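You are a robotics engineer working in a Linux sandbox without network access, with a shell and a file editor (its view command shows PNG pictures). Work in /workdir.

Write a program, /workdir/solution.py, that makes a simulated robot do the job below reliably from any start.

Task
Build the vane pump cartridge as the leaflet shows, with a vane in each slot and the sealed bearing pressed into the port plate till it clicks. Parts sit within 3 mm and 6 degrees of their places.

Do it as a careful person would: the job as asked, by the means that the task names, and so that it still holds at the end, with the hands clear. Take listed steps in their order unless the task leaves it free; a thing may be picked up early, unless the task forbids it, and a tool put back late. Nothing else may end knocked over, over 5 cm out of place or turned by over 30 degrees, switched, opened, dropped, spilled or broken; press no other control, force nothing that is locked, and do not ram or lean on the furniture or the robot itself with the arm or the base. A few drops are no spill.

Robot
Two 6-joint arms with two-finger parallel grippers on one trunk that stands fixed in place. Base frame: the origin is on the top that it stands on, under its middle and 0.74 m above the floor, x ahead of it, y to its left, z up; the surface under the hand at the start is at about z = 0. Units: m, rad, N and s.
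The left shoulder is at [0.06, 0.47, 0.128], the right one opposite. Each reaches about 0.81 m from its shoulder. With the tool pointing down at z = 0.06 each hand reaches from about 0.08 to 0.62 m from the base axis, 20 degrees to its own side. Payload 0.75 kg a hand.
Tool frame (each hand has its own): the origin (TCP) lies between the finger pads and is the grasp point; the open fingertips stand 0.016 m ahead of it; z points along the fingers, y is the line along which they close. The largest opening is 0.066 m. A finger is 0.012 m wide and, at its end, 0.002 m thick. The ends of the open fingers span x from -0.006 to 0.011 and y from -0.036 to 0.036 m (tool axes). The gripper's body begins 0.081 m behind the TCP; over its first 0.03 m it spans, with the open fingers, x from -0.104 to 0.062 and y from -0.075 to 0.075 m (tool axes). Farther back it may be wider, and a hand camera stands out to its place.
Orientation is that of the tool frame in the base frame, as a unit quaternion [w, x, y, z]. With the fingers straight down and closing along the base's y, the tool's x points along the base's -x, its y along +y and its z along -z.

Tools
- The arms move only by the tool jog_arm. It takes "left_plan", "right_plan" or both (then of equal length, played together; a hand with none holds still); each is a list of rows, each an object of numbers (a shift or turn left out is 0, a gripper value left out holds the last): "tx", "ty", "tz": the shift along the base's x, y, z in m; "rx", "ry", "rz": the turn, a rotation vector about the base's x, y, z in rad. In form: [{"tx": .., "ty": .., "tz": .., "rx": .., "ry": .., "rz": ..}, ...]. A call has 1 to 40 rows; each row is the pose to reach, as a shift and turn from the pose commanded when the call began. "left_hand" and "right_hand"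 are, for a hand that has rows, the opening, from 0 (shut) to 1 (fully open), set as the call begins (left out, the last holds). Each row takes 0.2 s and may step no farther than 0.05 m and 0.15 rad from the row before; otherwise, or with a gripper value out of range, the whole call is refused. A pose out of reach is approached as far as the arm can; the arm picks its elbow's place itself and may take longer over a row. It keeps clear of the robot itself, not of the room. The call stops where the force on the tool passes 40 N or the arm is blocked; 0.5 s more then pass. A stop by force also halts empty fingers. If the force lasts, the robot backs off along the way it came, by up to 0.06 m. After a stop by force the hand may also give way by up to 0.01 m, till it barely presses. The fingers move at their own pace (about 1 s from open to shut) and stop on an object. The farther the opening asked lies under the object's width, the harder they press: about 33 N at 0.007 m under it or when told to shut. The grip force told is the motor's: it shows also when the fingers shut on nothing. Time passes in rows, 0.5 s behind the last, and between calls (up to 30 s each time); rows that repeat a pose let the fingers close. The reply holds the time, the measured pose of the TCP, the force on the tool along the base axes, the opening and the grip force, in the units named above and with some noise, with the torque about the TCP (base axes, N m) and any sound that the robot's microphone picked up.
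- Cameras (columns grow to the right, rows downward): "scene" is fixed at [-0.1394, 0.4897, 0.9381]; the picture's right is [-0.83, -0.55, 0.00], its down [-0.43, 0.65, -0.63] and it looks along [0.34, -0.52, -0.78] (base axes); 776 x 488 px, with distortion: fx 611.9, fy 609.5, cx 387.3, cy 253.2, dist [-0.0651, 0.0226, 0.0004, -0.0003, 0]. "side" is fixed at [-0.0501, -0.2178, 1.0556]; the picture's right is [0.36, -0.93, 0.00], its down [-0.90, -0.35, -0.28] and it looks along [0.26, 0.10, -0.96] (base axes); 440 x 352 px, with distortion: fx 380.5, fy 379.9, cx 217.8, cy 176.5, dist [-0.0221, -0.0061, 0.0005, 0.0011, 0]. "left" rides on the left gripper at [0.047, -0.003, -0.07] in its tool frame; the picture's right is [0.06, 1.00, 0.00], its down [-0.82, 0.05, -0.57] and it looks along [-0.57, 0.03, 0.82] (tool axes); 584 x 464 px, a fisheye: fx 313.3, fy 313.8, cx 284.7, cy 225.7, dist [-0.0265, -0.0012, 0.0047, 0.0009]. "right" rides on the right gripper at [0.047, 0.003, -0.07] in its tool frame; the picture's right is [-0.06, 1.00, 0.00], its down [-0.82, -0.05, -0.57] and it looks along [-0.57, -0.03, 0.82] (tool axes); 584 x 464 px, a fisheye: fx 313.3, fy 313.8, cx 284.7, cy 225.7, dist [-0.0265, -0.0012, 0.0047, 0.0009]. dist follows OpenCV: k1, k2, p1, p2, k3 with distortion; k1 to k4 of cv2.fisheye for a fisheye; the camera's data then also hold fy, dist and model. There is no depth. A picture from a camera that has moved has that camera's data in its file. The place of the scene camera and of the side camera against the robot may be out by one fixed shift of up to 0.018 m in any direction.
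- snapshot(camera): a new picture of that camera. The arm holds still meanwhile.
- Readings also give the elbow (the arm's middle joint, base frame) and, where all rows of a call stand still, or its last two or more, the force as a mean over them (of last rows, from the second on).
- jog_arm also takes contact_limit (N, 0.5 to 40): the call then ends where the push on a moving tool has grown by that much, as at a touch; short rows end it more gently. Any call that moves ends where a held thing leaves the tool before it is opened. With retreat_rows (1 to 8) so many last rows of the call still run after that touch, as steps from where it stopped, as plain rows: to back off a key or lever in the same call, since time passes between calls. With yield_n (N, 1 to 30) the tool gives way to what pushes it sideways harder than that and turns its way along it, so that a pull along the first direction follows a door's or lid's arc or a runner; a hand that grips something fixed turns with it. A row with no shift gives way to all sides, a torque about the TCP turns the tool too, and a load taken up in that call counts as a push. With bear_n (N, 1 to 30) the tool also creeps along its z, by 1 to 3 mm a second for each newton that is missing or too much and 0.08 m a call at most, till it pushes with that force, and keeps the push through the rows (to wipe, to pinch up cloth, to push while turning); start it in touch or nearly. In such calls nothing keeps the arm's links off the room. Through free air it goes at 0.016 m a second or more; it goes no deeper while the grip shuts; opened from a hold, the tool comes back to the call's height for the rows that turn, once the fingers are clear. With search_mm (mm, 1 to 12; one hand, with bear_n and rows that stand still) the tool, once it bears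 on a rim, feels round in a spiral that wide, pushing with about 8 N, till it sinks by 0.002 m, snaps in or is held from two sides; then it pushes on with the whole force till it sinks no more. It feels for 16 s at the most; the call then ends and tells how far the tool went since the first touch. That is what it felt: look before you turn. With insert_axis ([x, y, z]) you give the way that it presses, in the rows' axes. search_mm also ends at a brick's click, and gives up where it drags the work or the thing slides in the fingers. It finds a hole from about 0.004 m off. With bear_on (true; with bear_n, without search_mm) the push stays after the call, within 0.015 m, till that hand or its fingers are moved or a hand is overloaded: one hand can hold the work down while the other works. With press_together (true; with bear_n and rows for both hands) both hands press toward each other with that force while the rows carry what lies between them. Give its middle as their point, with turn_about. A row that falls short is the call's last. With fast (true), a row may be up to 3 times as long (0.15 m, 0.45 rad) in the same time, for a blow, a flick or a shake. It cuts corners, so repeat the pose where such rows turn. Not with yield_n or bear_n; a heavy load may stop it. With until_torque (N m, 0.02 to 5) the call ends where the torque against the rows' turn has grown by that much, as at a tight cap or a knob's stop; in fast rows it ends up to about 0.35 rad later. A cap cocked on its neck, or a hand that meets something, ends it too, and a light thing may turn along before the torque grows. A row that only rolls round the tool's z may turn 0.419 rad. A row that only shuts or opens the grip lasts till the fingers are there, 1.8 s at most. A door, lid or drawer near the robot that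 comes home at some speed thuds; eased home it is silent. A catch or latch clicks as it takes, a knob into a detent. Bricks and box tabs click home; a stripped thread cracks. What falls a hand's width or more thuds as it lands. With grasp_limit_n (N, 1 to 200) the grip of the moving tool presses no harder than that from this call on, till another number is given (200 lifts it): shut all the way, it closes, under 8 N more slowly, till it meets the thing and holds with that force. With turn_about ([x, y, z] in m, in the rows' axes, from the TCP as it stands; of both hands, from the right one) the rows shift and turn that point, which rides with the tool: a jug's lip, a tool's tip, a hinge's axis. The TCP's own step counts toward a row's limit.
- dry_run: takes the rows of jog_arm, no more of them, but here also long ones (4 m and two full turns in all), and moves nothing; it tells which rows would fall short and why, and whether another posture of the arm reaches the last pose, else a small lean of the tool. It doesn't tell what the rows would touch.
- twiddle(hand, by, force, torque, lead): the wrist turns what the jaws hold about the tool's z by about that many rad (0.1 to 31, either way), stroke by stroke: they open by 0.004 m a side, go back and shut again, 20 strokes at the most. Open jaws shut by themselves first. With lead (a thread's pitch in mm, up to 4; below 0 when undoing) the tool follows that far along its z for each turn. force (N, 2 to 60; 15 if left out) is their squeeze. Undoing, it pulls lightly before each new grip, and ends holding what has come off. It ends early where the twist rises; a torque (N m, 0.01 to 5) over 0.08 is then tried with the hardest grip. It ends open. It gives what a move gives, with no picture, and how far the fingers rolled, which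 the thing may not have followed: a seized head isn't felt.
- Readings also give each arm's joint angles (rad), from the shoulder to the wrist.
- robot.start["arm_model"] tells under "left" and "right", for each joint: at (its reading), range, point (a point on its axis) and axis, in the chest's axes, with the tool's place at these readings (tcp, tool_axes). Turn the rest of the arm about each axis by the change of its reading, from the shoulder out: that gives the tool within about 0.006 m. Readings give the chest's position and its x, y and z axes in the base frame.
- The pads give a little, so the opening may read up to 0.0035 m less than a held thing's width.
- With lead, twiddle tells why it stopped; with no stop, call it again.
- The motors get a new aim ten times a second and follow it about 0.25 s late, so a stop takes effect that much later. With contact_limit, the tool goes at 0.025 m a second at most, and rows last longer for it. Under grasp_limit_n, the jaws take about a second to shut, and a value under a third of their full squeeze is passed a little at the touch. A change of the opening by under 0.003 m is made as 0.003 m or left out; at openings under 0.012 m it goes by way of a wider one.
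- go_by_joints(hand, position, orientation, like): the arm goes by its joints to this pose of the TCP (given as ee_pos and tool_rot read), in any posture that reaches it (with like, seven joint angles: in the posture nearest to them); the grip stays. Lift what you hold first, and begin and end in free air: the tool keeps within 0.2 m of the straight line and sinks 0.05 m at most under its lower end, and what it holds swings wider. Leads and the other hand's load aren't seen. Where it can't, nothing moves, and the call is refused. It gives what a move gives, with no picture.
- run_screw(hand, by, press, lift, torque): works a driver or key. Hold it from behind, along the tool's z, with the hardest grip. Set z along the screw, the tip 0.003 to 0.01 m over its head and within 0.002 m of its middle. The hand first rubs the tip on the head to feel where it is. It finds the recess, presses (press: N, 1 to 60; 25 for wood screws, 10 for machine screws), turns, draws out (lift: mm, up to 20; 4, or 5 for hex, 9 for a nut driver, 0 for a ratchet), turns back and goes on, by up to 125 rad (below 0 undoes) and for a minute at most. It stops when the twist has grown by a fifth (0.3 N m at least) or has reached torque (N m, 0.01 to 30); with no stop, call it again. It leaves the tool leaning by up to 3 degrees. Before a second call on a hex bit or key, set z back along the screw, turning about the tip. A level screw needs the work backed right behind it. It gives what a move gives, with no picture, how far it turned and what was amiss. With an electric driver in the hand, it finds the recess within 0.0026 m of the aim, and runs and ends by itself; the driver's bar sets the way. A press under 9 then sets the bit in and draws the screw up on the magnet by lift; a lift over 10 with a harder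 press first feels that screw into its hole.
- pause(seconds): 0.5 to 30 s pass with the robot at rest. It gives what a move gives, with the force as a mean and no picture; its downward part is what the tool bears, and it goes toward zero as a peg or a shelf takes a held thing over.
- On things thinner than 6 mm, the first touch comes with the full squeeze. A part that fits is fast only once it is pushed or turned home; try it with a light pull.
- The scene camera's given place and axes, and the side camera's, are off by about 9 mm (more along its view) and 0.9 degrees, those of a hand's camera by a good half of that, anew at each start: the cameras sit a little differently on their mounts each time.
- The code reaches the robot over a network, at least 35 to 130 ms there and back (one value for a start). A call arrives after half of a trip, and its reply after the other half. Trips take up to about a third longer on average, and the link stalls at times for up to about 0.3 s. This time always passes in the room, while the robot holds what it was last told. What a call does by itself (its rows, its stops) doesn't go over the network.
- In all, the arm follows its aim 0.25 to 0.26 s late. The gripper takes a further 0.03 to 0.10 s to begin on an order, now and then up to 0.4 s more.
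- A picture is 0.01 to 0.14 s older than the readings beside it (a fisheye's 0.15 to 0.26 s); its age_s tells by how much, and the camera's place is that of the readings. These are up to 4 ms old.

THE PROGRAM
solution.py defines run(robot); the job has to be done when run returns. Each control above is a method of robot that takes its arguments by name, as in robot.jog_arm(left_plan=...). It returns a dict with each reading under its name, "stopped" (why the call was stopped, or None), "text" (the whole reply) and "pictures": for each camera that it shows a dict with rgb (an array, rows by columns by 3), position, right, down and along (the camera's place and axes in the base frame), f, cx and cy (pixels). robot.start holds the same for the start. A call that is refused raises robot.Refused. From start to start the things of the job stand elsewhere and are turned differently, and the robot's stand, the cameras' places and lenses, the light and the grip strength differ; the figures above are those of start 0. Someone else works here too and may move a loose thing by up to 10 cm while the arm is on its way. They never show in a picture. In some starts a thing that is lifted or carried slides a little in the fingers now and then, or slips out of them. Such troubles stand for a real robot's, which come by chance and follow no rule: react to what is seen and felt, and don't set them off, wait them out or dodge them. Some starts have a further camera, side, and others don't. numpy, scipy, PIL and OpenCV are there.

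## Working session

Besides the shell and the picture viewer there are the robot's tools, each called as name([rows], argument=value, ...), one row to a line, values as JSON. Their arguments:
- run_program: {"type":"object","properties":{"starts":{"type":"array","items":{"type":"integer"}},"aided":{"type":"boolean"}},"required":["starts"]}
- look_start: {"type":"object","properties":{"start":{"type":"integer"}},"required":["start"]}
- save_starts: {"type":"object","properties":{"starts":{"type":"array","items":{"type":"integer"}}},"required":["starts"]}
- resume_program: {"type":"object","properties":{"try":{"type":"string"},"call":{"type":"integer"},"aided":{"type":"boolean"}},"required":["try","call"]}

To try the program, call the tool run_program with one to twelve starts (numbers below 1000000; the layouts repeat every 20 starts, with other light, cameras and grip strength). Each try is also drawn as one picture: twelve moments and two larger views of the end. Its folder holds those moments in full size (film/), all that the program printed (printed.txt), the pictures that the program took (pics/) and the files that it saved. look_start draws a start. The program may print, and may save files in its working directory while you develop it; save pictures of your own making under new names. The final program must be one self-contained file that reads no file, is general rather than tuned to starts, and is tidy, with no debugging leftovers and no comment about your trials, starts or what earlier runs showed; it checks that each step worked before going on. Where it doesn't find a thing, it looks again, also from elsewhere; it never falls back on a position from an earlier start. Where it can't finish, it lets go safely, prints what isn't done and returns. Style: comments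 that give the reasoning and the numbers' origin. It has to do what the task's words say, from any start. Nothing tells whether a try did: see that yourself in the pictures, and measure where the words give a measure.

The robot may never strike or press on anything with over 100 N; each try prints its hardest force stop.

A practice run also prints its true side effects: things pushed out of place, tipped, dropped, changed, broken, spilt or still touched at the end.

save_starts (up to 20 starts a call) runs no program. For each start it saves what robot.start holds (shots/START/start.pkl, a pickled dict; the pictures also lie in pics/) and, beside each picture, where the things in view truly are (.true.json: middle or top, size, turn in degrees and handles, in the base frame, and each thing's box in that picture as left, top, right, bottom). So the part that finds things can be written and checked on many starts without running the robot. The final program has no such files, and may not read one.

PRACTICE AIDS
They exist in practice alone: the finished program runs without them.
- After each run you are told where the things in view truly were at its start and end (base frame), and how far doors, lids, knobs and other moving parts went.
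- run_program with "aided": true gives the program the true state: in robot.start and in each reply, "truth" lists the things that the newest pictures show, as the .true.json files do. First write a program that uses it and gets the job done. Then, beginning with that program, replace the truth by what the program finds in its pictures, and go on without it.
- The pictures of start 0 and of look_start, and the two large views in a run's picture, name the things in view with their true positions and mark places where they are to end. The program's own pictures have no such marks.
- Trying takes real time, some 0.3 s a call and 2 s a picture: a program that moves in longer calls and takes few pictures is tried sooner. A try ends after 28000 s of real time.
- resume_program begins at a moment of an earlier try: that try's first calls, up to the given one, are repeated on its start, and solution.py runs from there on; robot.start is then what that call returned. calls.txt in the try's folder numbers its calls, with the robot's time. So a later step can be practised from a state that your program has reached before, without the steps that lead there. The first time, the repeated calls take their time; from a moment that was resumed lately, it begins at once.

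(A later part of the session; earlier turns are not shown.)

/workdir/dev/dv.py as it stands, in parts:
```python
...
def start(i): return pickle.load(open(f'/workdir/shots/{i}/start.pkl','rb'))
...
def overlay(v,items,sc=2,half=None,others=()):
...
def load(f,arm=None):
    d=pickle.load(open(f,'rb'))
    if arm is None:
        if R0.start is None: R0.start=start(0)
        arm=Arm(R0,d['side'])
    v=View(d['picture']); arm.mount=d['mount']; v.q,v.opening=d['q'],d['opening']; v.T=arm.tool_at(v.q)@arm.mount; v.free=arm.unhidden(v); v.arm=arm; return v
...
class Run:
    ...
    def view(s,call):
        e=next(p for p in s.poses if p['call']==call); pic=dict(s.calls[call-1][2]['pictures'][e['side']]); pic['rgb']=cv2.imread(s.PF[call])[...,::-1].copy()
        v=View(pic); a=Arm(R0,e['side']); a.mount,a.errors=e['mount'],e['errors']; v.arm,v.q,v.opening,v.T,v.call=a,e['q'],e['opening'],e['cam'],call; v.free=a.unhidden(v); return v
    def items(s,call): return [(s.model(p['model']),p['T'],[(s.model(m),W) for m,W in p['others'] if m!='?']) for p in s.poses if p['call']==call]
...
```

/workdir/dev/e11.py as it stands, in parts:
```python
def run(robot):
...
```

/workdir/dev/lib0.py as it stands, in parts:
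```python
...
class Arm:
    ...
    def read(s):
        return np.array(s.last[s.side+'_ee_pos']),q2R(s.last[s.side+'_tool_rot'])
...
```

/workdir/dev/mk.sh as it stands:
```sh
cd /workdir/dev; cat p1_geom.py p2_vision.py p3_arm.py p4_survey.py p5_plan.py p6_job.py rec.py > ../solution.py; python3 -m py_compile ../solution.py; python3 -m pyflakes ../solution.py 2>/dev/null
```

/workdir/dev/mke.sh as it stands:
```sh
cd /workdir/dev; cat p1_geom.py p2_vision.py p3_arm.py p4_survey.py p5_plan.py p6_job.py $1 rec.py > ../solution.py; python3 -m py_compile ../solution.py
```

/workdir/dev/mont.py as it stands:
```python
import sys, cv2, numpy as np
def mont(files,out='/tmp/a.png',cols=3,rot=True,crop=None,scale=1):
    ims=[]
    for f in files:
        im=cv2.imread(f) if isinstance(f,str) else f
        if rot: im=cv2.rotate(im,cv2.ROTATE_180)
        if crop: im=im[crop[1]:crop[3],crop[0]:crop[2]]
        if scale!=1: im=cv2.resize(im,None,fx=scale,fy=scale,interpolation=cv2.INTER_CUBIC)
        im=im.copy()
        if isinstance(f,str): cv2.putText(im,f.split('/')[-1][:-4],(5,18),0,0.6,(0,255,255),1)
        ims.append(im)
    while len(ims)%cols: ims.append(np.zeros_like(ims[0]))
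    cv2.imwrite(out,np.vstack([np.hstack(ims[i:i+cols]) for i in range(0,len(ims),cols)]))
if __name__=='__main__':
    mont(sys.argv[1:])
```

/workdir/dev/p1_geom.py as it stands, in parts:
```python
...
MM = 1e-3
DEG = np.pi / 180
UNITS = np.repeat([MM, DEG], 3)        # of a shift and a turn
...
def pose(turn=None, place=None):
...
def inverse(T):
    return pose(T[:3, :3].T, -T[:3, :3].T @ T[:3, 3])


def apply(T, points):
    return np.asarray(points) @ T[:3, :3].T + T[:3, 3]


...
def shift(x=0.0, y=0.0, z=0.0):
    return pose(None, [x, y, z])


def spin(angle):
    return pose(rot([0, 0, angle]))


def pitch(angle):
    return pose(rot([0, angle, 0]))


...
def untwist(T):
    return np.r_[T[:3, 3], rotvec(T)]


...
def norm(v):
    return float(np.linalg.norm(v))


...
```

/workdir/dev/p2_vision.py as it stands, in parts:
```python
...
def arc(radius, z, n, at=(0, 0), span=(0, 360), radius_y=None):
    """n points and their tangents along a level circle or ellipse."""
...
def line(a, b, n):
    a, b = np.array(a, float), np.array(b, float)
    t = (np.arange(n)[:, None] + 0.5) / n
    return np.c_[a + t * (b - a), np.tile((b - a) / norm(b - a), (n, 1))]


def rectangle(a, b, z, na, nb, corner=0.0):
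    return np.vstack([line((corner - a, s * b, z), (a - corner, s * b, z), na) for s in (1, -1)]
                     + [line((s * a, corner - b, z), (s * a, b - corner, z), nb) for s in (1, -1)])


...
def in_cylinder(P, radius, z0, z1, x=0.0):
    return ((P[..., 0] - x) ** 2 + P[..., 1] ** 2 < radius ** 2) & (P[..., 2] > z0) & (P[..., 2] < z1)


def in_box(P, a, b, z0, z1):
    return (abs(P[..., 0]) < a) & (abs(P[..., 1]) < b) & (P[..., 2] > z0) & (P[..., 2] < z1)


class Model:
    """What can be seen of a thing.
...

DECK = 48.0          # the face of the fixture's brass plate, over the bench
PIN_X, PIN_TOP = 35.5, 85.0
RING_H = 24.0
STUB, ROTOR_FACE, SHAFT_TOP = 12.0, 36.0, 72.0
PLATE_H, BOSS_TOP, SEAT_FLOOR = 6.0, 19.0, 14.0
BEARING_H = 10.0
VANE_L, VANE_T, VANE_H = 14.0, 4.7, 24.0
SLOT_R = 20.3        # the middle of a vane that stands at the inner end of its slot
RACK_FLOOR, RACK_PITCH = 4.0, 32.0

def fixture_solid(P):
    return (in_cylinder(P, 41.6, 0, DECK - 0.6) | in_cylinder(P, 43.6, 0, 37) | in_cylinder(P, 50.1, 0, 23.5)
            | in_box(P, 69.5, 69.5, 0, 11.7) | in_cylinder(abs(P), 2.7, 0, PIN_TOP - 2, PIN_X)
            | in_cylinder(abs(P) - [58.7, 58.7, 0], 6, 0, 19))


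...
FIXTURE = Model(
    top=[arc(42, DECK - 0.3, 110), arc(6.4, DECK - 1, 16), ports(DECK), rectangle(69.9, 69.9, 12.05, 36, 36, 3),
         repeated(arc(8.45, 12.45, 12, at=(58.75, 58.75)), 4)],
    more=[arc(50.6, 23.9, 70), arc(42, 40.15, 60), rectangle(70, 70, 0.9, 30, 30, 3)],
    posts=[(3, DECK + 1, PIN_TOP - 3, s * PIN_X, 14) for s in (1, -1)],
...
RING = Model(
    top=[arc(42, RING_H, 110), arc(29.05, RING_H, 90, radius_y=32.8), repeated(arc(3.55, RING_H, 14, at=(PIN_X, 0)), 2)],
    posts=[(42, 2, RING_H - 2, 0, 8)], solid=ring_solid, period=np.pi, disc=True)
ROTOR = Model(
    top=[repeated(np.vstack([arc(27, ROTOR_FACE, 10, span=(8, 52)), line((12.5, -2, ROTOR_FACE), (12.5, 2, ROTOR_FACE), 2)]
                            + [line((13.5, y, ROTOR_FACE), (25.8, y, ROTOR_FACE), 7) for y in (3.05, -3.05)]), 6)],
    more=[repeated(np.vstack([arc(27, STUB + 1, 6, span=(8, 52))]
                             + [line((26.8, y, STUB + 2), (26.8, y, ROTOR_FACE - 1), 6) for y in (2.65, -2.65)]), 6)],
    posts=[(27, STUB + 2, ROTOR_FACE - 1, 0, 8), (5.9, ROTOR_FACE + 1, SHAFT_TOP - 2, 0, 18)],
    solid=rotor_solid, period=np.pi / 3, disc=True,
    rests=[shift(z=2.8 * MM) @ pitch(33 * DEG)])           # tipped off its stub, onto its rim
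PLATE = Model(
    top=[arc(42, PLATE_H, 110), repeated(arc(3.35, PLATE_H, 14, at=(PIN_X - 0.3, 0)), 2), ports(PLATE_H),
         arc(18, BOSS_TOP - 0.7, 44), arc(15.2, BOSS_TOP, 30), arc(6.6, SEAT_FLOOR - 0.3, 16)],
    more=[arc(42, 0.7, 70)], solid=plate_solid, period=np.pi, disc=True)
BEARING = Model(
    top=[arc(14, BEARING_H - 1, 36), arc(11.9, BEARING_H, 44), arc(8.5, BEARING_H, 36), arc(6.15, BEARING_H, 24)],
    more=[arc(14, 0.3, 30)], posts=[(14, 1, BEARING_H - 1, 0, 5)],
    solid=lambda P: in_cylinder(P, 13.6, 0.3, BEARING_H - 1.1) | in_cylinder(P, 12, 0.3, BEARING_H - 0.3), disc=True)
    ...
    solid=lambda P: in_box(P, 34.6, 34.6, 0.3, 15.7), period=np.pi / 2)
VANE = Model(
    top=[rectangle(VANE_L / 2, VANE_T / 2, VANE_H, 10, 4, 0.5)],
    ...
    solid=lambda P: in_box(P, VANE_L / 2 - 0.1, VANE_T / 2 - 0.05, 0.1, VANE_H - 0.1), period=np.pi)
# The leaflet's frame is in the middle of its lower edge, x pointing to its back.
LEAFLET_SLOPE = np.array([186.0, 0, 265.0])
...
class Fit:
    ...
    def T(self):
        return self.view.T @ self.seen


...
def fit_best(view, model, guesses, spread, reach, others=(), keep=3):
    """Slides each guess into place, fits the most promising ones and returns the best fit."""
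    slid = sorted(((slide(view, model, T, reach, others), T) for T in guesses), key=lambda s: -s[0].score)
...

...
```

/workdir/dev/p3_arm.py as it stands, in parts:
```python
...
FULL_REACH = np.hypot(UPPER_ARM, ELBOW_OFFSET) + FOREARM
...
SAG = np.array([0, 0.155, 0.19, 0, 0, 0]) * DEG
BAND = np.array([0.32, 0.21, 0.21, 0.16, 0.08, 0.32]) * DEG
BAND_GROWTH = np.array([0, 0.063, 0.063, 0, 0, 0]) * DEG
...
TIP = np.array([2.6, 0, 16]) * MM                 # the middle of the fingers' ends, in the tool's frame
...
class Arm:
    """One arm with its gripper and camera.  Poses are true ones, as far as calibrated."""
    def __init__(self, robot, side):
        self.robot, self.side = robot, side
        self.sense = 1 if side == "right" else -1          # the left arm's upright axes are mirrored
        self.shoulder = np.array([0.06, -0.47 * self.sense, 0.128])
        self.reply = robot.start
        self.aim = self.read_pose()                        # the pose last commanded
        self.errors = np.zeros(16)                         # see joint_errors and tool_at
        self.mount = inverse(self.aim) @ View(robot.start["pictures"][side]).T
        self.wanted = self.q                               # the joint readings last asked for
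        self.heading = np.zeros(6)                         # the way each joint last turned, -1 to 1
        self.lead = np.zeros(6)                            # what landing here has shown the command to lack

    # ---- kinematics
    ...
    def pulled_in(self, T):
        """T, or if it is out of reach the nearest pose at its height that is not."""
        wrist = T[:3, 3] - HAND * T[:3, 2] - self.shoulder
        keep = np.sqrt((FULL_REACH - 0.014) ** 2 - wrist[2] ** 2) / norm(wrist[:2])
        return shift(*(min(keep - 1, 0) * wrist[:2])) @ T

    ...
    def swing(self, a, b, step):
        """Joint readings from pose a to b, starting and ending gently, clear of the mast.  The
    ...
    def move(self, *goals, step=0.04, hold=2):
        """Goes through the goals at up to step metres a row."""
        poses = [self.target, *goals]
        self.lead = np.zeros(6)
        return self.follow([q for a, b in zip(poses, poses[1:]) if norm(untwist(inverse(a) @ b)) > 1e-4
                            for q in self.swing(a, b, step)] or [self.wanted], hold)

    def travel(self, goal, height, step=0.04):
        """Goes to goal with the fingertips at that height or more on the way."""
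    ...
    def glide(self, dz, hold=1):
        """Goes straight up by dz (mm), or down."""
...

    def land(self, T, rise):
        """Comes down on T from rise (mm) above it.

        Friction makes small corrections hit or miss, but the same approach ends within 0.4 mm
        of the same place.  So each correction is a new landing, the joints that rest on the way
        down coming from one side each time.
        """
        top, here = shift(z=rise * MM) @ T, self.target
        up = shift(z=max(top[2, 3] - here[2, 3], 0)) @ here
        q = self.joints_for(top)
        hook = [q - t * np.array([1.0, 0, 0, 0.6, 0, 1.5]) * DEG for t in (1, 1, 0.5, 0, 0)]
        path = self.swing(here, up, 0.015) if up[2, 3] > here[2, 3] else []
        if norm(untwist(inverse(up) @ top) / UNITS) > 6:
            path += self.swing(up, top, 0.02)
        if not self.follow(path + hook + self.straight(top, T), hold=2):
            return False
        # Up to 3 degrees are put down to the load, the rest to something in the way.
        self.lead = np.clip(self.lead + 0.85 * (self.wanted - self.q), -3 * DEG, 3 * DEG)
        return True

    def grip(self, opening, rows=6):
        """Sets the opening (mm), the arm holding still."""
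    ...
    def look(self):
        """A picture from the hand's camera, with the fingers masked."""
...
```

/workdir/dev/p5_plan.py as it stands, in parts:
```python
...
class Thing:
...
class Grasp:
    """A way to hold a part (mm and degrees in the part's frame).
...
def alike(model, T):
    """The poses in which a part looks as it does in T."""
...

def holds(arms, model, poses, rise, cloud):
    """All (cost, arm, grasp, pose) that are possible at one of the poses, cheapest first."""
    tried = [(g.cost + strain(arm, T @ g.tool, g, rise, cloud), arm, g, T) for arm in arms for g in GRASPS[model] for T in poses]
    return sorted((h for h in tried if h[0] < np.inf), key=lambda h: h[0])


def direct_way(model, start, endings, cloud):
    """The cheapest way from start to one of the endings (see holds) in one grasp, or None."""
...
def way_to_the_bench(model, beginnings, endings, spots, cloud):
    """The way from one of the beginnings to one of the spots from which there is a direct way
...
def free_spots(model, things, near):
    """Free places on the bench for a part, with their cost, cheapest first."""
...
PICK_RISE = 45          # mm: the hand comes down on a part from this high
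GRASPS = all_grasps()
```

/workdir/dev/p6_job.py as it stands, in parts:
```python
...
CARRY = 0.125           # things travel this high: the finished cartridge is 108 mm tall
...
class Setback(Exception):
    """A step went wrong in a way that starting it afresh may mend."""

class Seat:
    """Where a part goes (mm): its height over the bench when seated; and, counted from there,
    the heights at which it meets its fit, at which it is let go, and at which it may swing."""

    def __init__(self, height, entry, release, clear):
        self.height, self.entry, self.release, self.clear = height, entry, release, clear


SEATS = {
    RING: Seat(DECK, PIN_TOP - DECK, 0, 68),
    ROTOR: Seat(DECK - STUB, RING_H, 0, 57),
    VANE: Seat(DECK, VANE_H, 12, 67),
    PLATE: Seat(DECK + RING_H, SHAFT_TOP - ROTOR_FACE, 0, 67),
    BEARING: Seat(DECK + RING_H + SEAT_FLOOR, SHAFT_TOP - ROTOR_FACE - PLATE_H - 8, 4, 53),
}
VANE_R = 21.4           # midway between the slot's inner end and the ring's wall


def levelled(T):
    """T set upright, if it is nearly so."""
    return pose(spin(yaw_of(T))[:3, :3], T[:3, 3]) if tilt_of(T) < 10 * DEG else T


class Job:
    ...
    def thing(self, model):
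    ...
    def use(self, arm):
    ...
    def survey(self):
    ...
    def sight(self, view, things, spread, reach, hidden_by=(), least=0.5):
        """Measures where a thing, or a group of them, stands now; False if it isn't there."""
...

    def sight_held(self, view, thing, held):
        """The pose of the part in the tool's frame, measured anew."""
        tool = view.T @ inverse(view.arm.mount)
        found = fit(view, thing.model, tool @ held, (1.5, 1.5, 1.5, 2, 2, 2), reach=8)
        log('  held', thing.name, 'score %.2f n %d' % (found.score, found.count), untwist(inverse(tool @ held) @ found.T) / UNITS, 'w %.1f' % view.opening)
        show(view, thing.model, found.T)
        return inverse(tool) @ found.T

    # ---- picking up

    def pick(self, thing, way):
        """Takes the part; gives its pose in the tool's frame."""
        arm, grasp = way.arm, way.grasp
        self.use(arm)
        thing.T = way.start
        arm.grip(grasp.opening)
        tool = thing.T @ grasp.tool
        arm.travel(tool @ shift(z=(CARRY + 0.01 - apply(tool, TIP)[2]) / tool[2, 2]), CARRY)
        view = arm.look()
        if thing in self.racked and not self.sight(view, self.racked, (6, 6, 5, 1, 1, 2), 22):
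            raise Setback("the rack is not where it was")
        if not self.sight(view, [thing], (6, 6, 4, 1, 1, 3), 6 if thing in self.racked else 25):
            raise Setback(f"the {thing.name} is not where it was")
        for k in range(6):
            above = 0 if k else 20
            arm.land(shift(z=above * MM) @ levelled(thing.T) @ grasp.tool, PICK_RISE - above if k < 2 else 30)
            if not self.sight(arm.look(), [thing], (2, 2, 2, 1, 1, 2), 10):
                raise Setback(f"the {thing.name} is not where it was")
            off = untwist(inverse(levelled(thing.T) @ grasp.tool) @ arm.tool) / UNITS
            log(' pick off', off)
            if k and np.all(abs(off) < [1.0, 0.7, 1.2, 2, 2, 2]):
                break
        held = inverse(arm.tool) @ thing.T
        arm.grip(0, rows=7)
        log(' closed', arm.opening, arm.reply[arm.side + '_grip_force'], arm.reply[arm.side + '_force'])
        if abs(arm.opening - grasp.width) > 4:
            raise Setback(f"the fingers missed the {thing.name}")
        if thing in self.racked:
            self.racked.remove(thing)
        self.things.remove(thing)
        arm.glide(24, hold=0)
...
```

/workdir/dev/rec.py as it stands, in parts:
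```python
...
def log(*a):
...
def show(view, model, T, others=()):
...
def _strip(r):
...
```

```bash
cd /workdir/dev
python3 - <<'EOF'
import re
s=open('p2_vision.py').read()
s=s.replace('''DECK = 48.0          # the face of the fixture's brass plate, over the bench
PIN_X, PIN_TOP = 35.5, 85.0''','''DECK = 46.0          # the face of the fixture's brass plate, over the bench
PIN_X, PIN_TOP = 35.5, 83.0''')
s=s.replace("STUB, ROTOR_FACE, SHAFT_TOP = 12.0, 36.0, 72.0","STUB, ROTOR_FACE, SHAFT_TOP = 14.0, 38.0, 72.0")
s=s.replace("VANE_L, VANE_T, VANE_H = 14.0, 4.7, 24.0\nSLOT_R = 20.3        # the middle of a vane that stands at the inner end of its slot\n","VANE_L, VANE_T, VANE_H = 13.6, 4.7, 23.8\n")
s=s.replace('''in_cylinder(P, 43.6, 0, 37) | in_cylinder(P, 50.1, 0, 23.5)
            | in_box(P, 69.5, 69.5, 0, 11.7)''','''in_cylinder(P, 43.6, 0, 35) | in_cylinder(P, 50.1, 0, 21.5)
            | in_box(P, 69.5, 69.5, 0, 9.7)''').replace("[58.7, 58.7, 0], 6, 0, 19)","[58.7, 58.7, 0], 6, 0, 17)")
s=s.replace("rectangle(69.9, 69.9, 12.05, 36, 36, 3)","rectangle(69.9, 69.9, 10.05, 36, 36, 3)").replace("arc(8.45, 12.45, 12,","arc(8.45, 10.45, 12,")
s=s.replace("more=[arc(50.6, 23.9, 70), arc(42, 40.15, 60), rectangle(70, 70, 0.9, 30, 30, 3)]","more=[arc(50.6, 21.9, 70), arc(42, 38.15, 60), rectangle(70, 70, -0.5, 30, 30, 3)]")
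a=s.index("VANE = Model("); b=s.index("# The leaflet's frame")
s=s[:a]+'''# A vane is black, so only its outline shows; its edges are chamfered by 1 mm.
VANE = Model(
    top=[line((1 - VANE_L / 2, y * VANE_T / 2, VANE_H - 1), (VANE_L / 2 - 1, y * VANE_T / 2, VANE_H - 1), 9) for y in (1, -1)],
    more=[line((x * (VANE_L / 2 - 1), y * VANE_T / 2, 1), (x * (VANE_L / 2 - 1), y * VANE_T / 2, VANE_H - 1), 16)
          for x in (1, -1) for y in (1, -1)]
    + [line((x * (VANE_L / 2 - 0.4), -1.4, z), (x * (VANE_L / 2 - 0.4), 1.4, z), 7) for x in (1, -1) for z in (0.4, VANE_H - 0.4)],
    solid=lambda P: in_box(P, VANE_L / 2 - 1.1, VANE_T / 2 - 0.05, 1.1, VANE_H - 1.1), period=np.pi)
'''+s[b:]
s=s.replace("rests=[shift(z=2.8 * MM) @ pitch(33 * DEG)]","rests=[shift(z=2.8 * MM) @ pitch(33 * DEG)]")
open('p2_vision.py','w').write(s)
s=open('p3_arm.py').read()
s=s.replace("BAND = np.array([0.32, 0.21,","BAND = np.array([0.19, 0.21,")
s=s.replace('''        self.lead = np.zeros(6)                            # what landing here has shown the command to lack
''','''        self.lead, self.landings = np.zeros(6), 0          # what landing here has shown the command to lack
''')
s=s.replace('''        poses = [self.target, *goals]
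        self.lead = np.zeros(6)
''','''        poses = [self.target, *goals]
        self.lead, self.landings = np.zeros(6), 0
''')
s=s.replace('''        # Up to 3 degrees are put down to the load, the rest to something in the way.
        self.lead = np.clip(self.lead + 0.85 * (self.wanted - self.q), -3 * DEG, 3 * DEG)
''','''        # The lead is the mean of what the landings lacked; more than 1.5 degrees is no matter
        # of load or friction, but of something in the way.
        self.landings += 1
        self.lead = np.clip(self.lead + (self.wanted - self.q) / (self.landings + 0.2), -1.5 * DEG, 1.5 * DEG)
''')
s=s.replace("ends within 0.4 mm\n        of the same place","ends about 0.5 mm\n        from the same place")
s=s.replace("keep = np.sqrt((FULL_REACH - 0.014) ** 2 - wrist[2] ** 2) / norm(wrist[:2])","keep = np.sqrt(max((FULL_REACH - 0.014) ** 2 - wrist[2] ** 2, 0.01)) / norm(wrist[:2])")
open('p3_arm.py','w').write(s)
EOF
cat > t31.py <<'EOF'
from dv import *
R=Run('013'); ims=[]
for c in (122,159,197,124,161,199):
    v=R.view(c); _,T,o=R.items(c)[0]; f=fit_best(v,VANE,[T],(1,1,1,1.5,1.5,1.5),12); print(c,'%.2f'%f.score,f.count,untwist(inverse(v.T@inverse(v.arm.mount))@f.T)/UNITS)
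    ims.append(overlay(v,[(VANE,f.T)],sc=4,half=45))
mont([(255*(i/255.)**.7).astype(np.uint8) for i in ims],cols=6)
for c in (112,114,116,118,151,153,155):
    v=R.view(c); _,T,o=R.items(c)[-1]; f=fit_best(v,VANE,[T],(2,2,2,1,1,2),10,o); print(c,'%.2f'%f.score,f.count,untwist(f.T)/UNITS)
im=cv2.imread('/tmp/a.png'); k=1400/im.shape[1]; cv2.imwrite('/tmp/a.png',cv2.resize(im,None,fx=k,fy=k,interpolation=cv2.INTER_AREA))
EOF
python3 t31.py
```

```text
122 0.90 34 [   5.67   -0.03   29.12 -177.93   -2.05   15.26]
159 0.80 36 [   7.24    0.14   30.35 -178.23   -1.71   22.96]
197 0.84 34 [   5.83    0.09   29.69 -177.77   -1.6    16.19]
124 0.90 34 [   5.86    0.05   28.63 -177.79   -1.95   13.91]
161 0.82 39 [   8.29    0.12   30.55 -178.05   -1.58   21.27]
199 0.91 34 [   5.86    0.11   29.27 -178.03   -1.31   14.54]
112 0.83 75 [ 124.94 -257.18   10.63   -0.31   -0.75  150.19]
114 0.60 74 [ 124.82 -257.14    9.91    0.92    1.62  151.  ]
116 0.64 75 [ 123.56 -256.3    11.08    0.81    2.17  150.56]
118 0.60 78 [ 123.28 -255.34   11.67    0.31    1.23  150.41]
151 0.78 75 [ 140.56 -229.58   11.1    -0.35   -0.91  150.05]
153 0.56 75 [ 139.65 -229.11   11.48    0.07    0.74  151.  ]
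155 0.59 75 [ 139.34 -228.62   11.      0.08    0.58  150.07]
```

View /tmp/a.png

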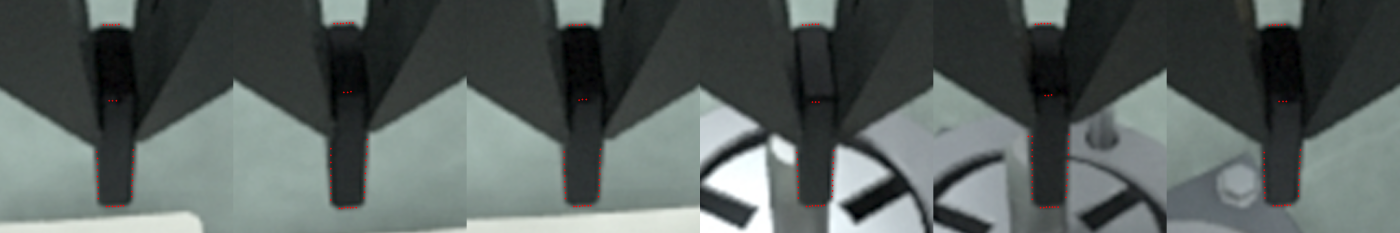

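```bash
cd /workdir/dev; python3 - <<'EOF'
s=open('p6_job.py').read()
a=s.index("    def sight_held(")
s=s[:a]+'''    def sight_held(self, view, thing, held):
        """The pose of the part in the tool's frame, measured anew: it may have slid."""
        tool = view.T @ inverse(view.arm.mount)
        found = fit_best(view, thing.model, [tool @ held], (1.5, 1.5, 1.5, 2, 2, 2), 20)
        log('  held', thing.name, 'score %.2f n %d' % (found.score, found.count), untwist(inverse(tool @ held) @ found.T) / UNITS, 'w %.1f' % view.opening)
        show(view, thing.model, found.T)
        return inverse(tool) @ found.T if found.score > 0.55 else held

    # ---- picking up

    def pick(self, thing, way):
        """Takes the part; gives its pose in the tool's frame."""
        arm, grasp = way.arm, way.grasp
        self.use(arm)
        thing.T = way.start
        group = self.racked if thing in self.racked else [thing]
        arm.grip(grasp.opening)
        tool = thing.T @ grasp.tool
        arm.travel(tool @ shift(z=(CARRY + 0.01 - apply(tool, TIP)[2]) / tool[2, 2]), CARRY)
        if not self.sight(arm.look(), group, (6, 6, 4, 1, 1, 3), 25):
            raise Setback(f"the {group[0].name} is not where it was")
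        for k in range(7):
            above = 0 if k else 22
            arm.land(shift(z=above * MM) @ levelled(thing.T) @ grasp.tool, PICK_RISE - above if k < 2 else 30)
            if not self.sight(arm.look(), group, (2, 2, 2, 1, 1, 2), 10):
                raise Setback(f"the {group[0].name} is not where it was")
            off = untwist(inverse(levelled(thing.T) @ grasp.tool) @ arm.tool) / UNITS
            log(' pick off', off)
            if k and np.all(abs(off) < (1 + 0.1 * k) * np.array([1.2, 0.8, 1.6, 2, 2, 2])):
                break
        held = inverse(arm.tool) @ thing.T
        arm.grip(0, rows=7)
        log(' closed', arm.opening, arm.reply[arm.side + '_grip_force'], arm.reply[arm.side + '_force'])
        if abs(arm.opening - grasp.width) > 3.5:
            raise Setback(f"the fingers missed the {thing.name}")
        if thing in self.racked:
            self.racked.remove(thing)
        self.things.remove(thing)
        arm.glide(24, hold=0)
        arm.move(shift(z=0.03) @ arm.target, step=0.015)
        log(' lifted', arm.opening, arm.reply[arm.side + '_force'])
        return self.sight_held(arm.look(), thing, held)

    # ---- setting down

    def let_go(self, arm, thing, grasp, T):
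        arm.grip(grasp.opening)
        thing.T = T
        self.things.append(thing)
        arm.glide(32, hold=0)

    def set_down(self, thing, way, held):
        arm = way.arm
        goal = way.end @ inverse(held)
        arm.travel(shift(z=PICK_RISE * MM) @ goal, CARRY + 0.02)
        held = self.sight_held(arm.look(), thing, held)
        arm.land(shift(z=12 * MM) @ way.end @ inverse(held), 30)
        arm.sink(24, give=3)
        self.let_go(arm, thing, way.grasp, levelled(arm.tool @ held))
        arm.move(shift(z=0.02) @ arm.target)
        self.sight(arm.look(), [thing], (2, 2, 2, 1, 1, 2), 10)

    def insert(self, thing, way, held):
        arm, seat = way.arm, SEATS[thing.model]
        base = self.thing(ROTOR) if thing.model is VANE else self.stack[0]
        place = inverse(base.T) @ shift(z=-seat.release * MM) @ way.end

        def over(height):
            return base.T @ place @ shift(z=height * MM) @ inverse(held)

        def offset():
            return untwist(inverse(base.T @ place) @ arm.tool @ held) / UNITS

        def measure(close):
            view = arm.look()
            # Close over its slot a vane is black on black.
            now = held if close and thing.model is VANE else self.sight_held(view, thing, held)
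            cover = [(thing.model, arm.tool @ now)]
            self.sight(view, self.stack, (1, 1, 1, 0.3, 0.3, 0.4) if close else (3, 3, 3, 0.7, 0.7, 1.5), 6 if close else 14, cover)
            if thing.model is VANE:
                self.sight(view, [base], (0.4, 0.4, 0.2, 0.1, 0.1, 2), 0, cover, least=0.45)
            return now

        hang = apply(arm.tool, TIP)[2] - (arm.tool @ held)[2, 3]
        for attempt in range(4):
            first = over(max(seat.clear, CARRY / MM - seat.height))
            if thing.model in (RING, PLATE):
                side = first[:3, 1] * np.sign(first[:3, 1] @ (arm.shoulder - first[:3, 3]))
                first = pose(None, 0.07 * side) @ first
            arm.travel(first, CARRY + hang)
            held = measure(False)
            for k in range(7):
                height = seat.entry + (4 if k else 13)
                arm.land(over(height), seat.clear - height)
                held = measure(True)
                off = offset() - [0, 0, height, 0, 0, 0]
                log(' seat off', off)
                if k and np.all(abs(off) < (1 + 0.08 * k) * np.array(seat.slack)):
                    break
            arm.sink(offset()[2] - seat.release + seat.push)
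            show(arm.look(), thing.model, arm.tool @ held)
            log(' at', offset())
            if offset()[2] < seat.release + 4:
                break
            arm.rise(seat.entry + 8 - offset()[2])
        else:
            raise Setback(f"the {thing.name} does not go in")
        self.let_go(arm, thing, way.grasp, base.T @ place @ shift(z=seat.rest * MM))
        arm.move(shift(z=0.015) @ arm.target)
        view = arm.look()
        self.sight(view, self.stack, (2, 2, 2, 0.5, 0.5, 1), 6)
        self.sight(view, [thing], (1, 1, 3, 1, 1, 3), 0)
        log(' seated', untwist(inverse(base.T @ place) @ thing.T) / UNITS)
        thing.T = base.T @ place @ shift(z=seat.rest * MM) if thing.model is not ROTOR else levelled(thing.T)
        self.stack.append(thing)

    def press_bearing(self):
        bearing = self.thing(BEARING)
        _, arm, grasp, _ = holds(self.arms, PRESSES, [bearing.T], 35, self.cloud(bearing))[0]
        self.use(arm)
        arm.grip(grasp.opening)
        arm.travel(shift(z=0.035) @ bearing.T @ grasp.tool, CARRY)
        for k in range(7):
            height = 4 if k else 13
            self.sight(arm.look(), self.stack, (2, 2, 2, 0.5, 0.5, 1), 10)
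            off = untwist(inverse(shift(z=4 * MM) @ bearing.T @ grasp.tool) @ arm.tool) / UNITS
            log(' press off', off)
            if k > 1 and np.all(abs(off[:2]) < (1 + 0.1 * k) * np.array([1.0, 0.7])):
                break
            arm.land(shift(z=height * MM) @ bearing.T @ grasp.tool, 35 - height)
        for k in range(9):
            arm.glide(-4)
            log(' press', untwist(inverse(bearing.T @ grasp.tool) @ arm.tool) / UNITS, arm.reply[arm.side + '_force'])
            if arm.reply['stopped']:
                break
        show(arm.look(), BEARING, bearing.T)
        arm.rise(35)
        arm.move(shift(z=0.01) @ arm.target)
        view = arm.look()
        self.sight(view, self.stack[:-1], (2, 2, 2, 0.5, 0.5, 1), 6)
        self.sight(view, [bearing], (0.3, 0.3, 5, 1, 1, 3), 8)

    # ---- the steps

    def places_for(self, model):
        """The poses at which a part of that kind is let go."""
        seat = SEATS[model]
        if model is VANE:
            slots = [T @ shift(VANE_R * MM, 0, STUB * MM) for T in alike(ROTOR, self.thing(ROTOR).T)]
            places = [T for T in slots if all(norm(T[:3, 3] - t.T[:3, 3]) > 0.01 for t in self.stack if t.model is VANE)]
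        else:
            # On the leaflet the rotor's slots stand at 30 degrees to the line of the pins.
            places = [self.stack[0].T @ shift(z=seat.height * MM) @ spin(30 * DEG if model is ROTOR else 0)]
        return [shift(z=seat.release * MM) @ T for T in places]

    def fit_part(self, thing):
        model, seat = thing.model, SEATS[thing.model]
        cloud = self.cloud(thing)
        endings = holds(self.arms, GRASPS[model], self.places_for(model), seat.clear - seat.release, cloud)
        way = direct_way(model, thing.T, endings, cloud)
        if way:
            log('=== direct', thing.name, way.arm.side, 'lean %.0f cost %.1f' % (np.arcsin(way.grasp.tool[2, 0]) / DEG, way.cost))
            return self.insert(thing, way, self.pick(thing, way))
        beginnings = holds(self.arms, GRASPS[model], alike(model, thing.T)[:2], PICK_RISE, cloud)
        spots = free_spots(model, [t for t in self.things if t is not thing], self.stack[0].T[:3, 3])
        way = way_to_the_bench(model, beginnings, endings, spots, cloud)
        log('=== relay', thing.name, way.arm.side, way.end[:2, 3])
        self.set_down(thing, way, self.pick(thing, way))

    def loose(self, model):
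        return sorted((t for t in self.things if t.model is model and t not in self.stack), key=lambda t: t in self.racked)

    def build(self):
        for model in SEATS:
            while self.loose(model):
                self.fit_part(self.loose(model)[0])
        self.press_bearing()
        self.use(None)


def run(robot):
    job = Job(robot)
    job.survey()
    job.build()
'''
a=s.index("class Seat:"); b=s.index("VANE_R =")
s=s[:a]+'''class Seat:
    """Where a part goes (mm).

    height: of its underside over the bench when it is home.  From there: entry, where it
    meets its fit; release, where it is let go; rest, where it then stays; clear, from where on
    it may swing.  push: how far the command goes on past the release, to seat it.
    slack: how far it may be off when it enters (mm and degrees), well within the chamfers.
    """

    def __init__(self, height, entry, release, rest, clear, push, slack):
        self.height, self.entry, self.release, self.rest = height, entry, release, rest
        self.clear, self.push, self.slack = clear, push, slack


SEATS = {
    RING: Seat(DECK, PIN_TOP - DECK, 0, 0, 68, 3, (0.7, 0.7, 3, 1.2, 1.2, 0.9)),
    ROTOR: Seat(DECK - STUB, RING_H, 0, 0, 57, 3, (0.8, 0.8, 3, 1.2, 1.2, 2)),
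    VANE: Seat(DECK, RING_H, 13, 0, 67, 0, (0.9, 0.7, 2.5, 1.2, 2, 1.5)),
    PLATE: Seat(DECK + RING_H, SHAFT_TOP - ROTOR_FACE, 0, 0, 67, 3, (0.7, 0.7, 3, 1.2, 1.2, 0.9)),
    BEARING: Seat(DECK + RING_H + SEAT_FLOOR, SHAFT_TOP - ROTOR_FACE - SEAT_FLOOR, 5, 5, 53, 2, (0.6, 0.6, 3, 1.2, 1.2, 99)),
}
'''+s[b:]
open('p6_job.py','w').write(s)

s=open('p5_plan.py').read()
s=s.replace("def holds(arms, model, poses, rise, cloud):","def holds(arms, grasps, poses, rise, cloud):").replace("for g in GRASPS[model] for T in poses]","for g in grasps for T in poses]")
s+='''# The fingertips, 22 mm apart, stand on the bearing's outer race, on either side of the shaft.
PRESSES = [Grasp((0, 0), BEARING_H, 22, 0, yaw, lean, (lean / 6) ** 2) for yaw in range(0, 360, 15) for lean in (-15, -8, 0, 8)]
'''
open('p5_plan.py','w').write(s)

s=open('p3_arm.py').read()
s=s.replace('''    def land(self, T, rise):''','''    def lag(self):
        """How far (mm) the hand is above where it is wanted."""
        return (self.tool - self.target)[2, 3] / MM

    def sink(self, depth, give=8):
        """Goes down by depth (mm), or till it is held up by give (mm).  The arm pushes with
        about 2 N for each millimetre that it is held up."""
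        free = self.lag()
        while depth > 1 and self.lag() - free < give:
            step = min(depth if depth < 11 else 8, give + 3 - max(self.lag() - free, 0))
            depth -= step
            if not self.glide(-step):
                break
            log('  sink %.1f lag %.1f' % (step, self.lag() - free), (self.tool - self.target)[:2, 3] / MM, self.reply[self.side + '_force'])

    def rise(self, height):
        """Takes the push off, and goes up by height (mm) from where the hand is."""
        return self.glide(height + max(self.lag(), 0), hold=0)

    def land(self, T, rise):''')
open('p3_arm.py','w').write(s)
EOF
cat >> rec.py <<'EOF'

# ---- DEV ONLY: states for resume_program
import os as _os
def _save(job):
    names = {id(v): k for k, v in globals().items() if isinstance(v, Model)}
    pack = lambda o: (('thing', id(o)) if isinstance(o, Thing) else ('arm', o.side) if isinstance(o, Arm) else [pack(x) for x in o] if isinstance(o, list) else o)
    things = {id(t): {**vars(t), 'model': names[id(t.model)]} for t in job.things}
    _pickle.dump(dict(things=things, job={k: pack(v) for k, v in vars(job).items() if k not in ('robot', 'arms')},
                      arms={a.side: {k: v for k, v in vars(a).items() if k not in ('robot', 'reply')} for a in job.arms},
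                      replies={a.side: _strip(a.reply) for a in job.arms}), open('state_%d.pkl' % (len(_REC.calls) + _BASE), 'wb'))
def _load(job, f):
    d = _pickle.load(open(f, 'rb')); things = {}
    for k, v in d['things'].items():
        things[k] = Thing(v['name'], globals()[v['model']], v['T']); vars(things[k]).update({a: b for a, b in v.items() if a != 'model'})
    arms = {a.side: a for a in job.arms}
    unpack = lambda o: ([unpack(x) for x in o] if isinstance(o, list) else things[o[1]] if isinstance(o, tuple) and o[0] == 'thing' else arms[o[1]] if isinstance(o, tuple) and o[0] == 'arm' else o)
    vars(job).update({k: unpack(v) for k, v in d['job'].items()})
    for s, a in arms.items(): vars(a).update(d['arms'][s]); a.reply = d['replies'][s]
_BASE = 0
def _saving(name):
    inner = getattr(Job, name)
    def outer(self, *a, **k):
        _save(self); return inner(self, *a, **k)
    setattr(Job, name, outer)
_saving('fit_part'); _saving('press_bearing')
if _os.path.exists('/workdir/dev/resume.txt'):
    _f = open('/workdir/dev/resume.txt').read().strip(); _BASE = int(_f.split('_')[-1][:-4])
    Job.survey = lambda self: _load(self, _f)
    _init = Arm.__init__
    def _arm_init(self, robot, side):
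        real = robot.start; robot.start = _pickle.load(open('/workdir/shots/0/start.pkl', 'rb')); _init(self, robot, side); robot.start = real
    Arm.__init__ = _arm_init
EOF
rm -f resume.txt; sh mk.sh
```

```text
(no output)
```

run_program(starts=[0])

```text
start 0: the program crashed; ended at 317 s after 155 calls; force stops 0; side effects: vc vane5 is still touched; picture: runs/015_start0/film.png
truly, at the start (base frame, m): cam ring middle [0.161, 0.188, 0.012], turned 87.0 degrees; slotted rotor middle [0.391, 0.188, 0.036], turned 44.0 degrees; carbon vane middle [0.204, -0.12, 0.016], turned -30.0 degrees; carbon vane middle [0.188, -0.148, 0.016], turned -30.0 degrees; carbon vane middle [0.172, -0.175, 0.016], turned -30.0 degrees; carbon vane middle [0.156, -0.203, 0.016], turned -30.0 degrees; carbon vane middle [0.14, -0.231, 0.016], turned -30.0 degrees; carbon vane middle [0.124, -0.258, 0.016], turned -30.0 degrees; port plate middle [0.358, -0.176, 0.01], turned 64.0 degrees; sealed bearing middle [0.343, -0.375, 0.005], turned -66.0 degrees; rotor block middle [0.27, 0.285, 0.008], turned -90.0 degrees; vane rack middle [0.164, -0.189, 0.006], turned -120.0 degrees; vane sets carton middle [0.68, 0.51, 0.025], turned -94.0 degrees; leaflet middle [0.565, -0.081, 0.133], turned -92.0 degrees
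truly, at the end (base frame, m): cam ring middle [0.235, 0.0, 0.058], turned -90.0 degrees; slotted rotor middle [0.235, 0.0, 0.068], turned -150.0 degrees; carbon vane middle [0.204, -0.121, 0.016], turned -30.0 degrees; carbon vane middle [0.188, -0.149, 0.016], turned -30.0 degrees; carbon vane middle [0.172, -0.176, 0.016], turned -30.0 degrees; carbon vane middle [0.156, -0.204, 0.016], turned -30.0 degrees; carbon vane middle [0.14, -0.232, 0.016], turned -30.0 degrees; carbon vane middle [0.235, -0.017, 0.087], turned 91.0 degrees; port plate middle [0.358, -0.176, 0.01], turned 64.0 degrees; sealed bearing middle [0.343, -0.375, 0.005], turned -66.0 degrees; vane rack middle [0.164, -0.19, 0.006], turned -120.0 degrees; rotor block middle [0.27, 0.285, 0.008], turned -90.0 degrees; leaflet middle [0.565, -0.081, 0.133], turned -92.0 degrees
Traceback (most recent call last):
  File "solution.py", line 1501, in run
    _run(_REC)
    ~~~~^^^^^^
  File "solution.py", line 1454, in run
    job.build()
    ~~~~~~~~~^^
  File "solution.py", line 1446, in build
    self.fit_part(self.loose(model)[0])
    ~~~~~~~~~~~~~^^^^^^^^^^^^^^^^^^^^^^
  File "solution.py", line 1527, in outer
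    _save(self); return inner(self, *a, **k)
                        ~~~~~^^^^^^^^^^^^^^^
  File "solution.py", line 1433, in fit_part
    return self.insert(thing, way, self.pick(thing, way))
           ~~~~~~~~~~~^^^^^^^^^^^^^^^^^^^^^^^^^^^^^^^^^^^
  File "solution.py", line 1377, in insert
    raise Setback(f"the {thing.name} does not go in")
<run_path>.Setback: the vane does not go in
```

```bash
cd /workdir; sed -n '/=== direct cam/,$p' runs/015_start0/log.txt | grep -v "sight fixture\|held" | cut -c1-130 | awk 'NR<200' | grep -v "sight rotor\|sight vane\|sight cam"; grep "held vane" runs/015_start0/log.txt
```

```text
[39] === direct cam ring left lean 0 cost 0.4
[44]  pick off [  0.82  -0.75 -20.37   0.19  -0.23   0.58]
[46]  pick off [-0.3  -1.24  1.31  0.01  0.24  0.56]
[48]  pick off [ 0.3   0.24 -0.13  0.01  0.24 -0.37]
[49]  closed 11.2 32.5 [0.2, -0.1, 4.9]
[51]  lifted 11.2 [0.3, -0.9, -11.3]
[57]  seat off [-0.1  -0.7  -4.67 -1.19 -0.59  0.31]
[59]  seat off [ 0.23 -0.16 -3.13 -0.03  0.28  0.06]
[60]   sink 8.0 lag 5.1 [-1.25 -0.82] [0.2, 1.0, 3.8]
[61]   sink 5.9 lag 2.9 [-1.55 -0.75] [0.1, -1.5, 0.9]
[62]   sink 8.0 lag 3.8 [-1.74 -0.97] [-1.0, -0.9, 1.7]
[63]   sink 7.2 lag 2.9 [-1.74 -0.88] [0.0, -1.9, 0.1]
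[64]   sink 8.0 lag 3.3 [-1.54 -0.91] [0.4, -0.7, 2.1]
[65]   sink 3.8 lag 5.0 [-1.54 -0.91] [0.7, -1.2, 5.5]
[66]  at [ 1.33  0.71  1.94 -0.    0.17  0.38]
[70]  seated [ 0.1  -0.1   1.29 -0.73  0.15  0.86]
[70] === direct rotor left lean 0 cost 0.0
[75]  pick off [  0.86  -0.19 -22.44  -0.23  -0.03   0.1 ]
[77]  pick off [-0.68  1.64  1.26 -0.05  0.13  0.36]
[79]  pick off [-0.67 -0.68  0.46 -0.02  0.02 -0.4 ]
[80]  closed 11.5 32.9 [0.7, -0.3, 3.8]
[82]  lifted 11.5 [1.0, -0.7, -9.4]
[88]  seat off [-0.08 -0.69 -7.12 -0.33  0.27 -0.82]
[90]  seat off [ 0.77 -0.19 -2.22 -0.13 -0.31  0.4 ]
[91]   sink 8.0 lag 0.6 [-0.43 -0.09] [1.0, -0.6, 0.9]
[92]   sink 8.0 lag 2.0 [-0.73 -0.1 ] [1.6, -0.4, 2.9]
[93]   sink 8.0 lag 1.1 [-1.02 -0.22] [-0.4, -0.4, 0.8]
[94]   sink 4.8 lag 4.1 [-1.22 -0.13] [1.3, -4.3, 6.0]
[95]  at [ 1.41 -0.17  1.12 -0.16 -0.42  0.39]
[99]  seated [ 0.32  0.15 -0.62  0.31 -0.07  0.07]
[99] === direct vane right lean -15 cost 1.8
[105]  pick off [ -5.32   0.25 -20.92   0.11   0.17   0.16]
[107]  pick off [ 0.16  0.53 -0.51 -0.24 -0.04 -0.23]
[108]  closed 4.0 32.7 [-1.1, -0.3, 3.4]
[110]  lifted 4.0 [0.4, -0.6, -6.0]
[115]  seat off [-0.21 -0.29  0.43  0.01 -0.15  0.43]
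[117]  seat off [ 0.39  2.53 -0.32  0.14  0.12  0.53]
[119]  seat off [-0.17 -0.2   0.2   0.1  -0.02  0.28]
[120]   sink 8.0 lag 5.4 [0.29 0.03] [1.6, 1.7, 12.9]
[121]   sink 5.6 lag 10.8 [ 0.34 -0.15] [0.1, -4.4, 17.7]
[122]  at [-0.35  0.53 25.46  0.38  0.48  0.12]
[127]  seat off [0.95 1.41 1.27 0.02 0.07 0.73]
[129]  seat off [-0.52  0.05 -0.58  0.07 -0.07  0.4 ]
[130]   sink 8.0 lag 7.6 [-0.11  0.4 ] [0.8, -0.4, 14.3]
[131]   sink 3.4 lag 10.6 [-0.37 -0.1 ] [-1.0, -3.2, 17.3]
[132]  at [-0.07 -0.12 26.56  0.43  0.43  0.79]
[137]  seat off [-0.4   0.48 -0.19  0.1  -0.02  0.69]
[139]  seat off [-1.42  0.71  2.44 -0.07  0.22  0.2 ]
[141]  seat off [-0.04 -0.66  1.88 -0.07  0.09  0.52]
[142]   sink 8.0 lag 7.8 [-0.54  0.6 ] [-0.3, -5.0, 14.7]
[143]   sink 3.2 lag 10.8 [-0.46  0.6 ] [-0.3, -3.5, 19.7]
[144]  at [-0.88 -0.24 29.42  0.4   0.92  0.58]
[149]  seat off [-0.82  2.04 -0.09  0.27  0.05  0.36]
[151]  seat off [ 0.37 -0.28  1.61 -0.1   0.05  0.58]
[152]   sink 8.0 lag 7.8 [-0.68 -0.68] [0.4, -2.2, 16.7]
[153]   sink 3.2 lag 10.9 [-0.61 -0.79] [0.3, -4.4, 18.4]
[154]  at [ 0.45 -0.11 29.3   0.21  0.87  0.65]
[155] cpu 53.076436821
[111]   held vane score 0.76 n 38 [ 0.26 -0.95  0.69 -0.73 -0.96 -0.19] w 4.0
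[113]   held vane score 0.72 n 39 [ 0.4   0.08 -0.15  0.29  0.65 -0.47] w 4.0
[125]   held vane score 0.78 n 39 [ 0.4  -0.17  0.56  0.5   1.05 -0.04] w 4.0
[135]   held vane score 0.81 n 39 [ 0.28  0.12  0.48  0.69  0.9  -0.2 ] w 4.0
[147]   held vane score 0.79 n 43 [ 1.62 -0.07 -0.45  1.15 -0.08 -0.01] w 4.0
```

```bash
cd /workdir/dev; python3 see.py 015 113,119,122,129,144,154 2.4 95 3; cp /tmp/a.png /tmp/b.png; python3 see.py 015 113,119,122,129,144,154 2.4 95 3 raw; grep -A2 "^\[1\(13\|19\|29\)\]" ../runs/015_start0/log.txt | grep sight | cut -c1-130
```

```text
[113]   sight fixture 3 score 0.74 n 676 [ 1.05  1.6  -0.28  0.31  0.35 -0.2 ] tilt 0.2
[113]   sight rotor 1 score 0.80 n 219 [ 0.02 -0.31 -0.01 -0.42 -0.13 -0.08] tilt 0.0
[115]   sight fixture 3 score 0.69 n 550 [ 0.58 -0.03  0.62  0.21 -0.08  0.06] tilt 0.4
[115]   sight rotor 1 score 0.67 n 134 [-0.21  0.18 -0.07 -0.17  0.16 -0.21] tilt 0.0
[119]   sight fixture 3 score 0.68 n 520 [ 0.01  0.25 -0.09  0.02 -0.02 -0.02] tilt 0.4
[119]   sight rotor 1 score 0.60 n 112 [-0.07  0.03  0.   -0.02  0.03 -0.22] tilt 0.0
[129]   sight fixture 3 score 0.69 n 530 [-0.16 -0.21  0.35 -0.05  0.07 -0.03] tilt 0.4
[129]   sight rotor 1 score 0.58 n 115 [ 0.03  0.11 -0.01  0.   -0.07 -0.38] tilt 0.0
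```

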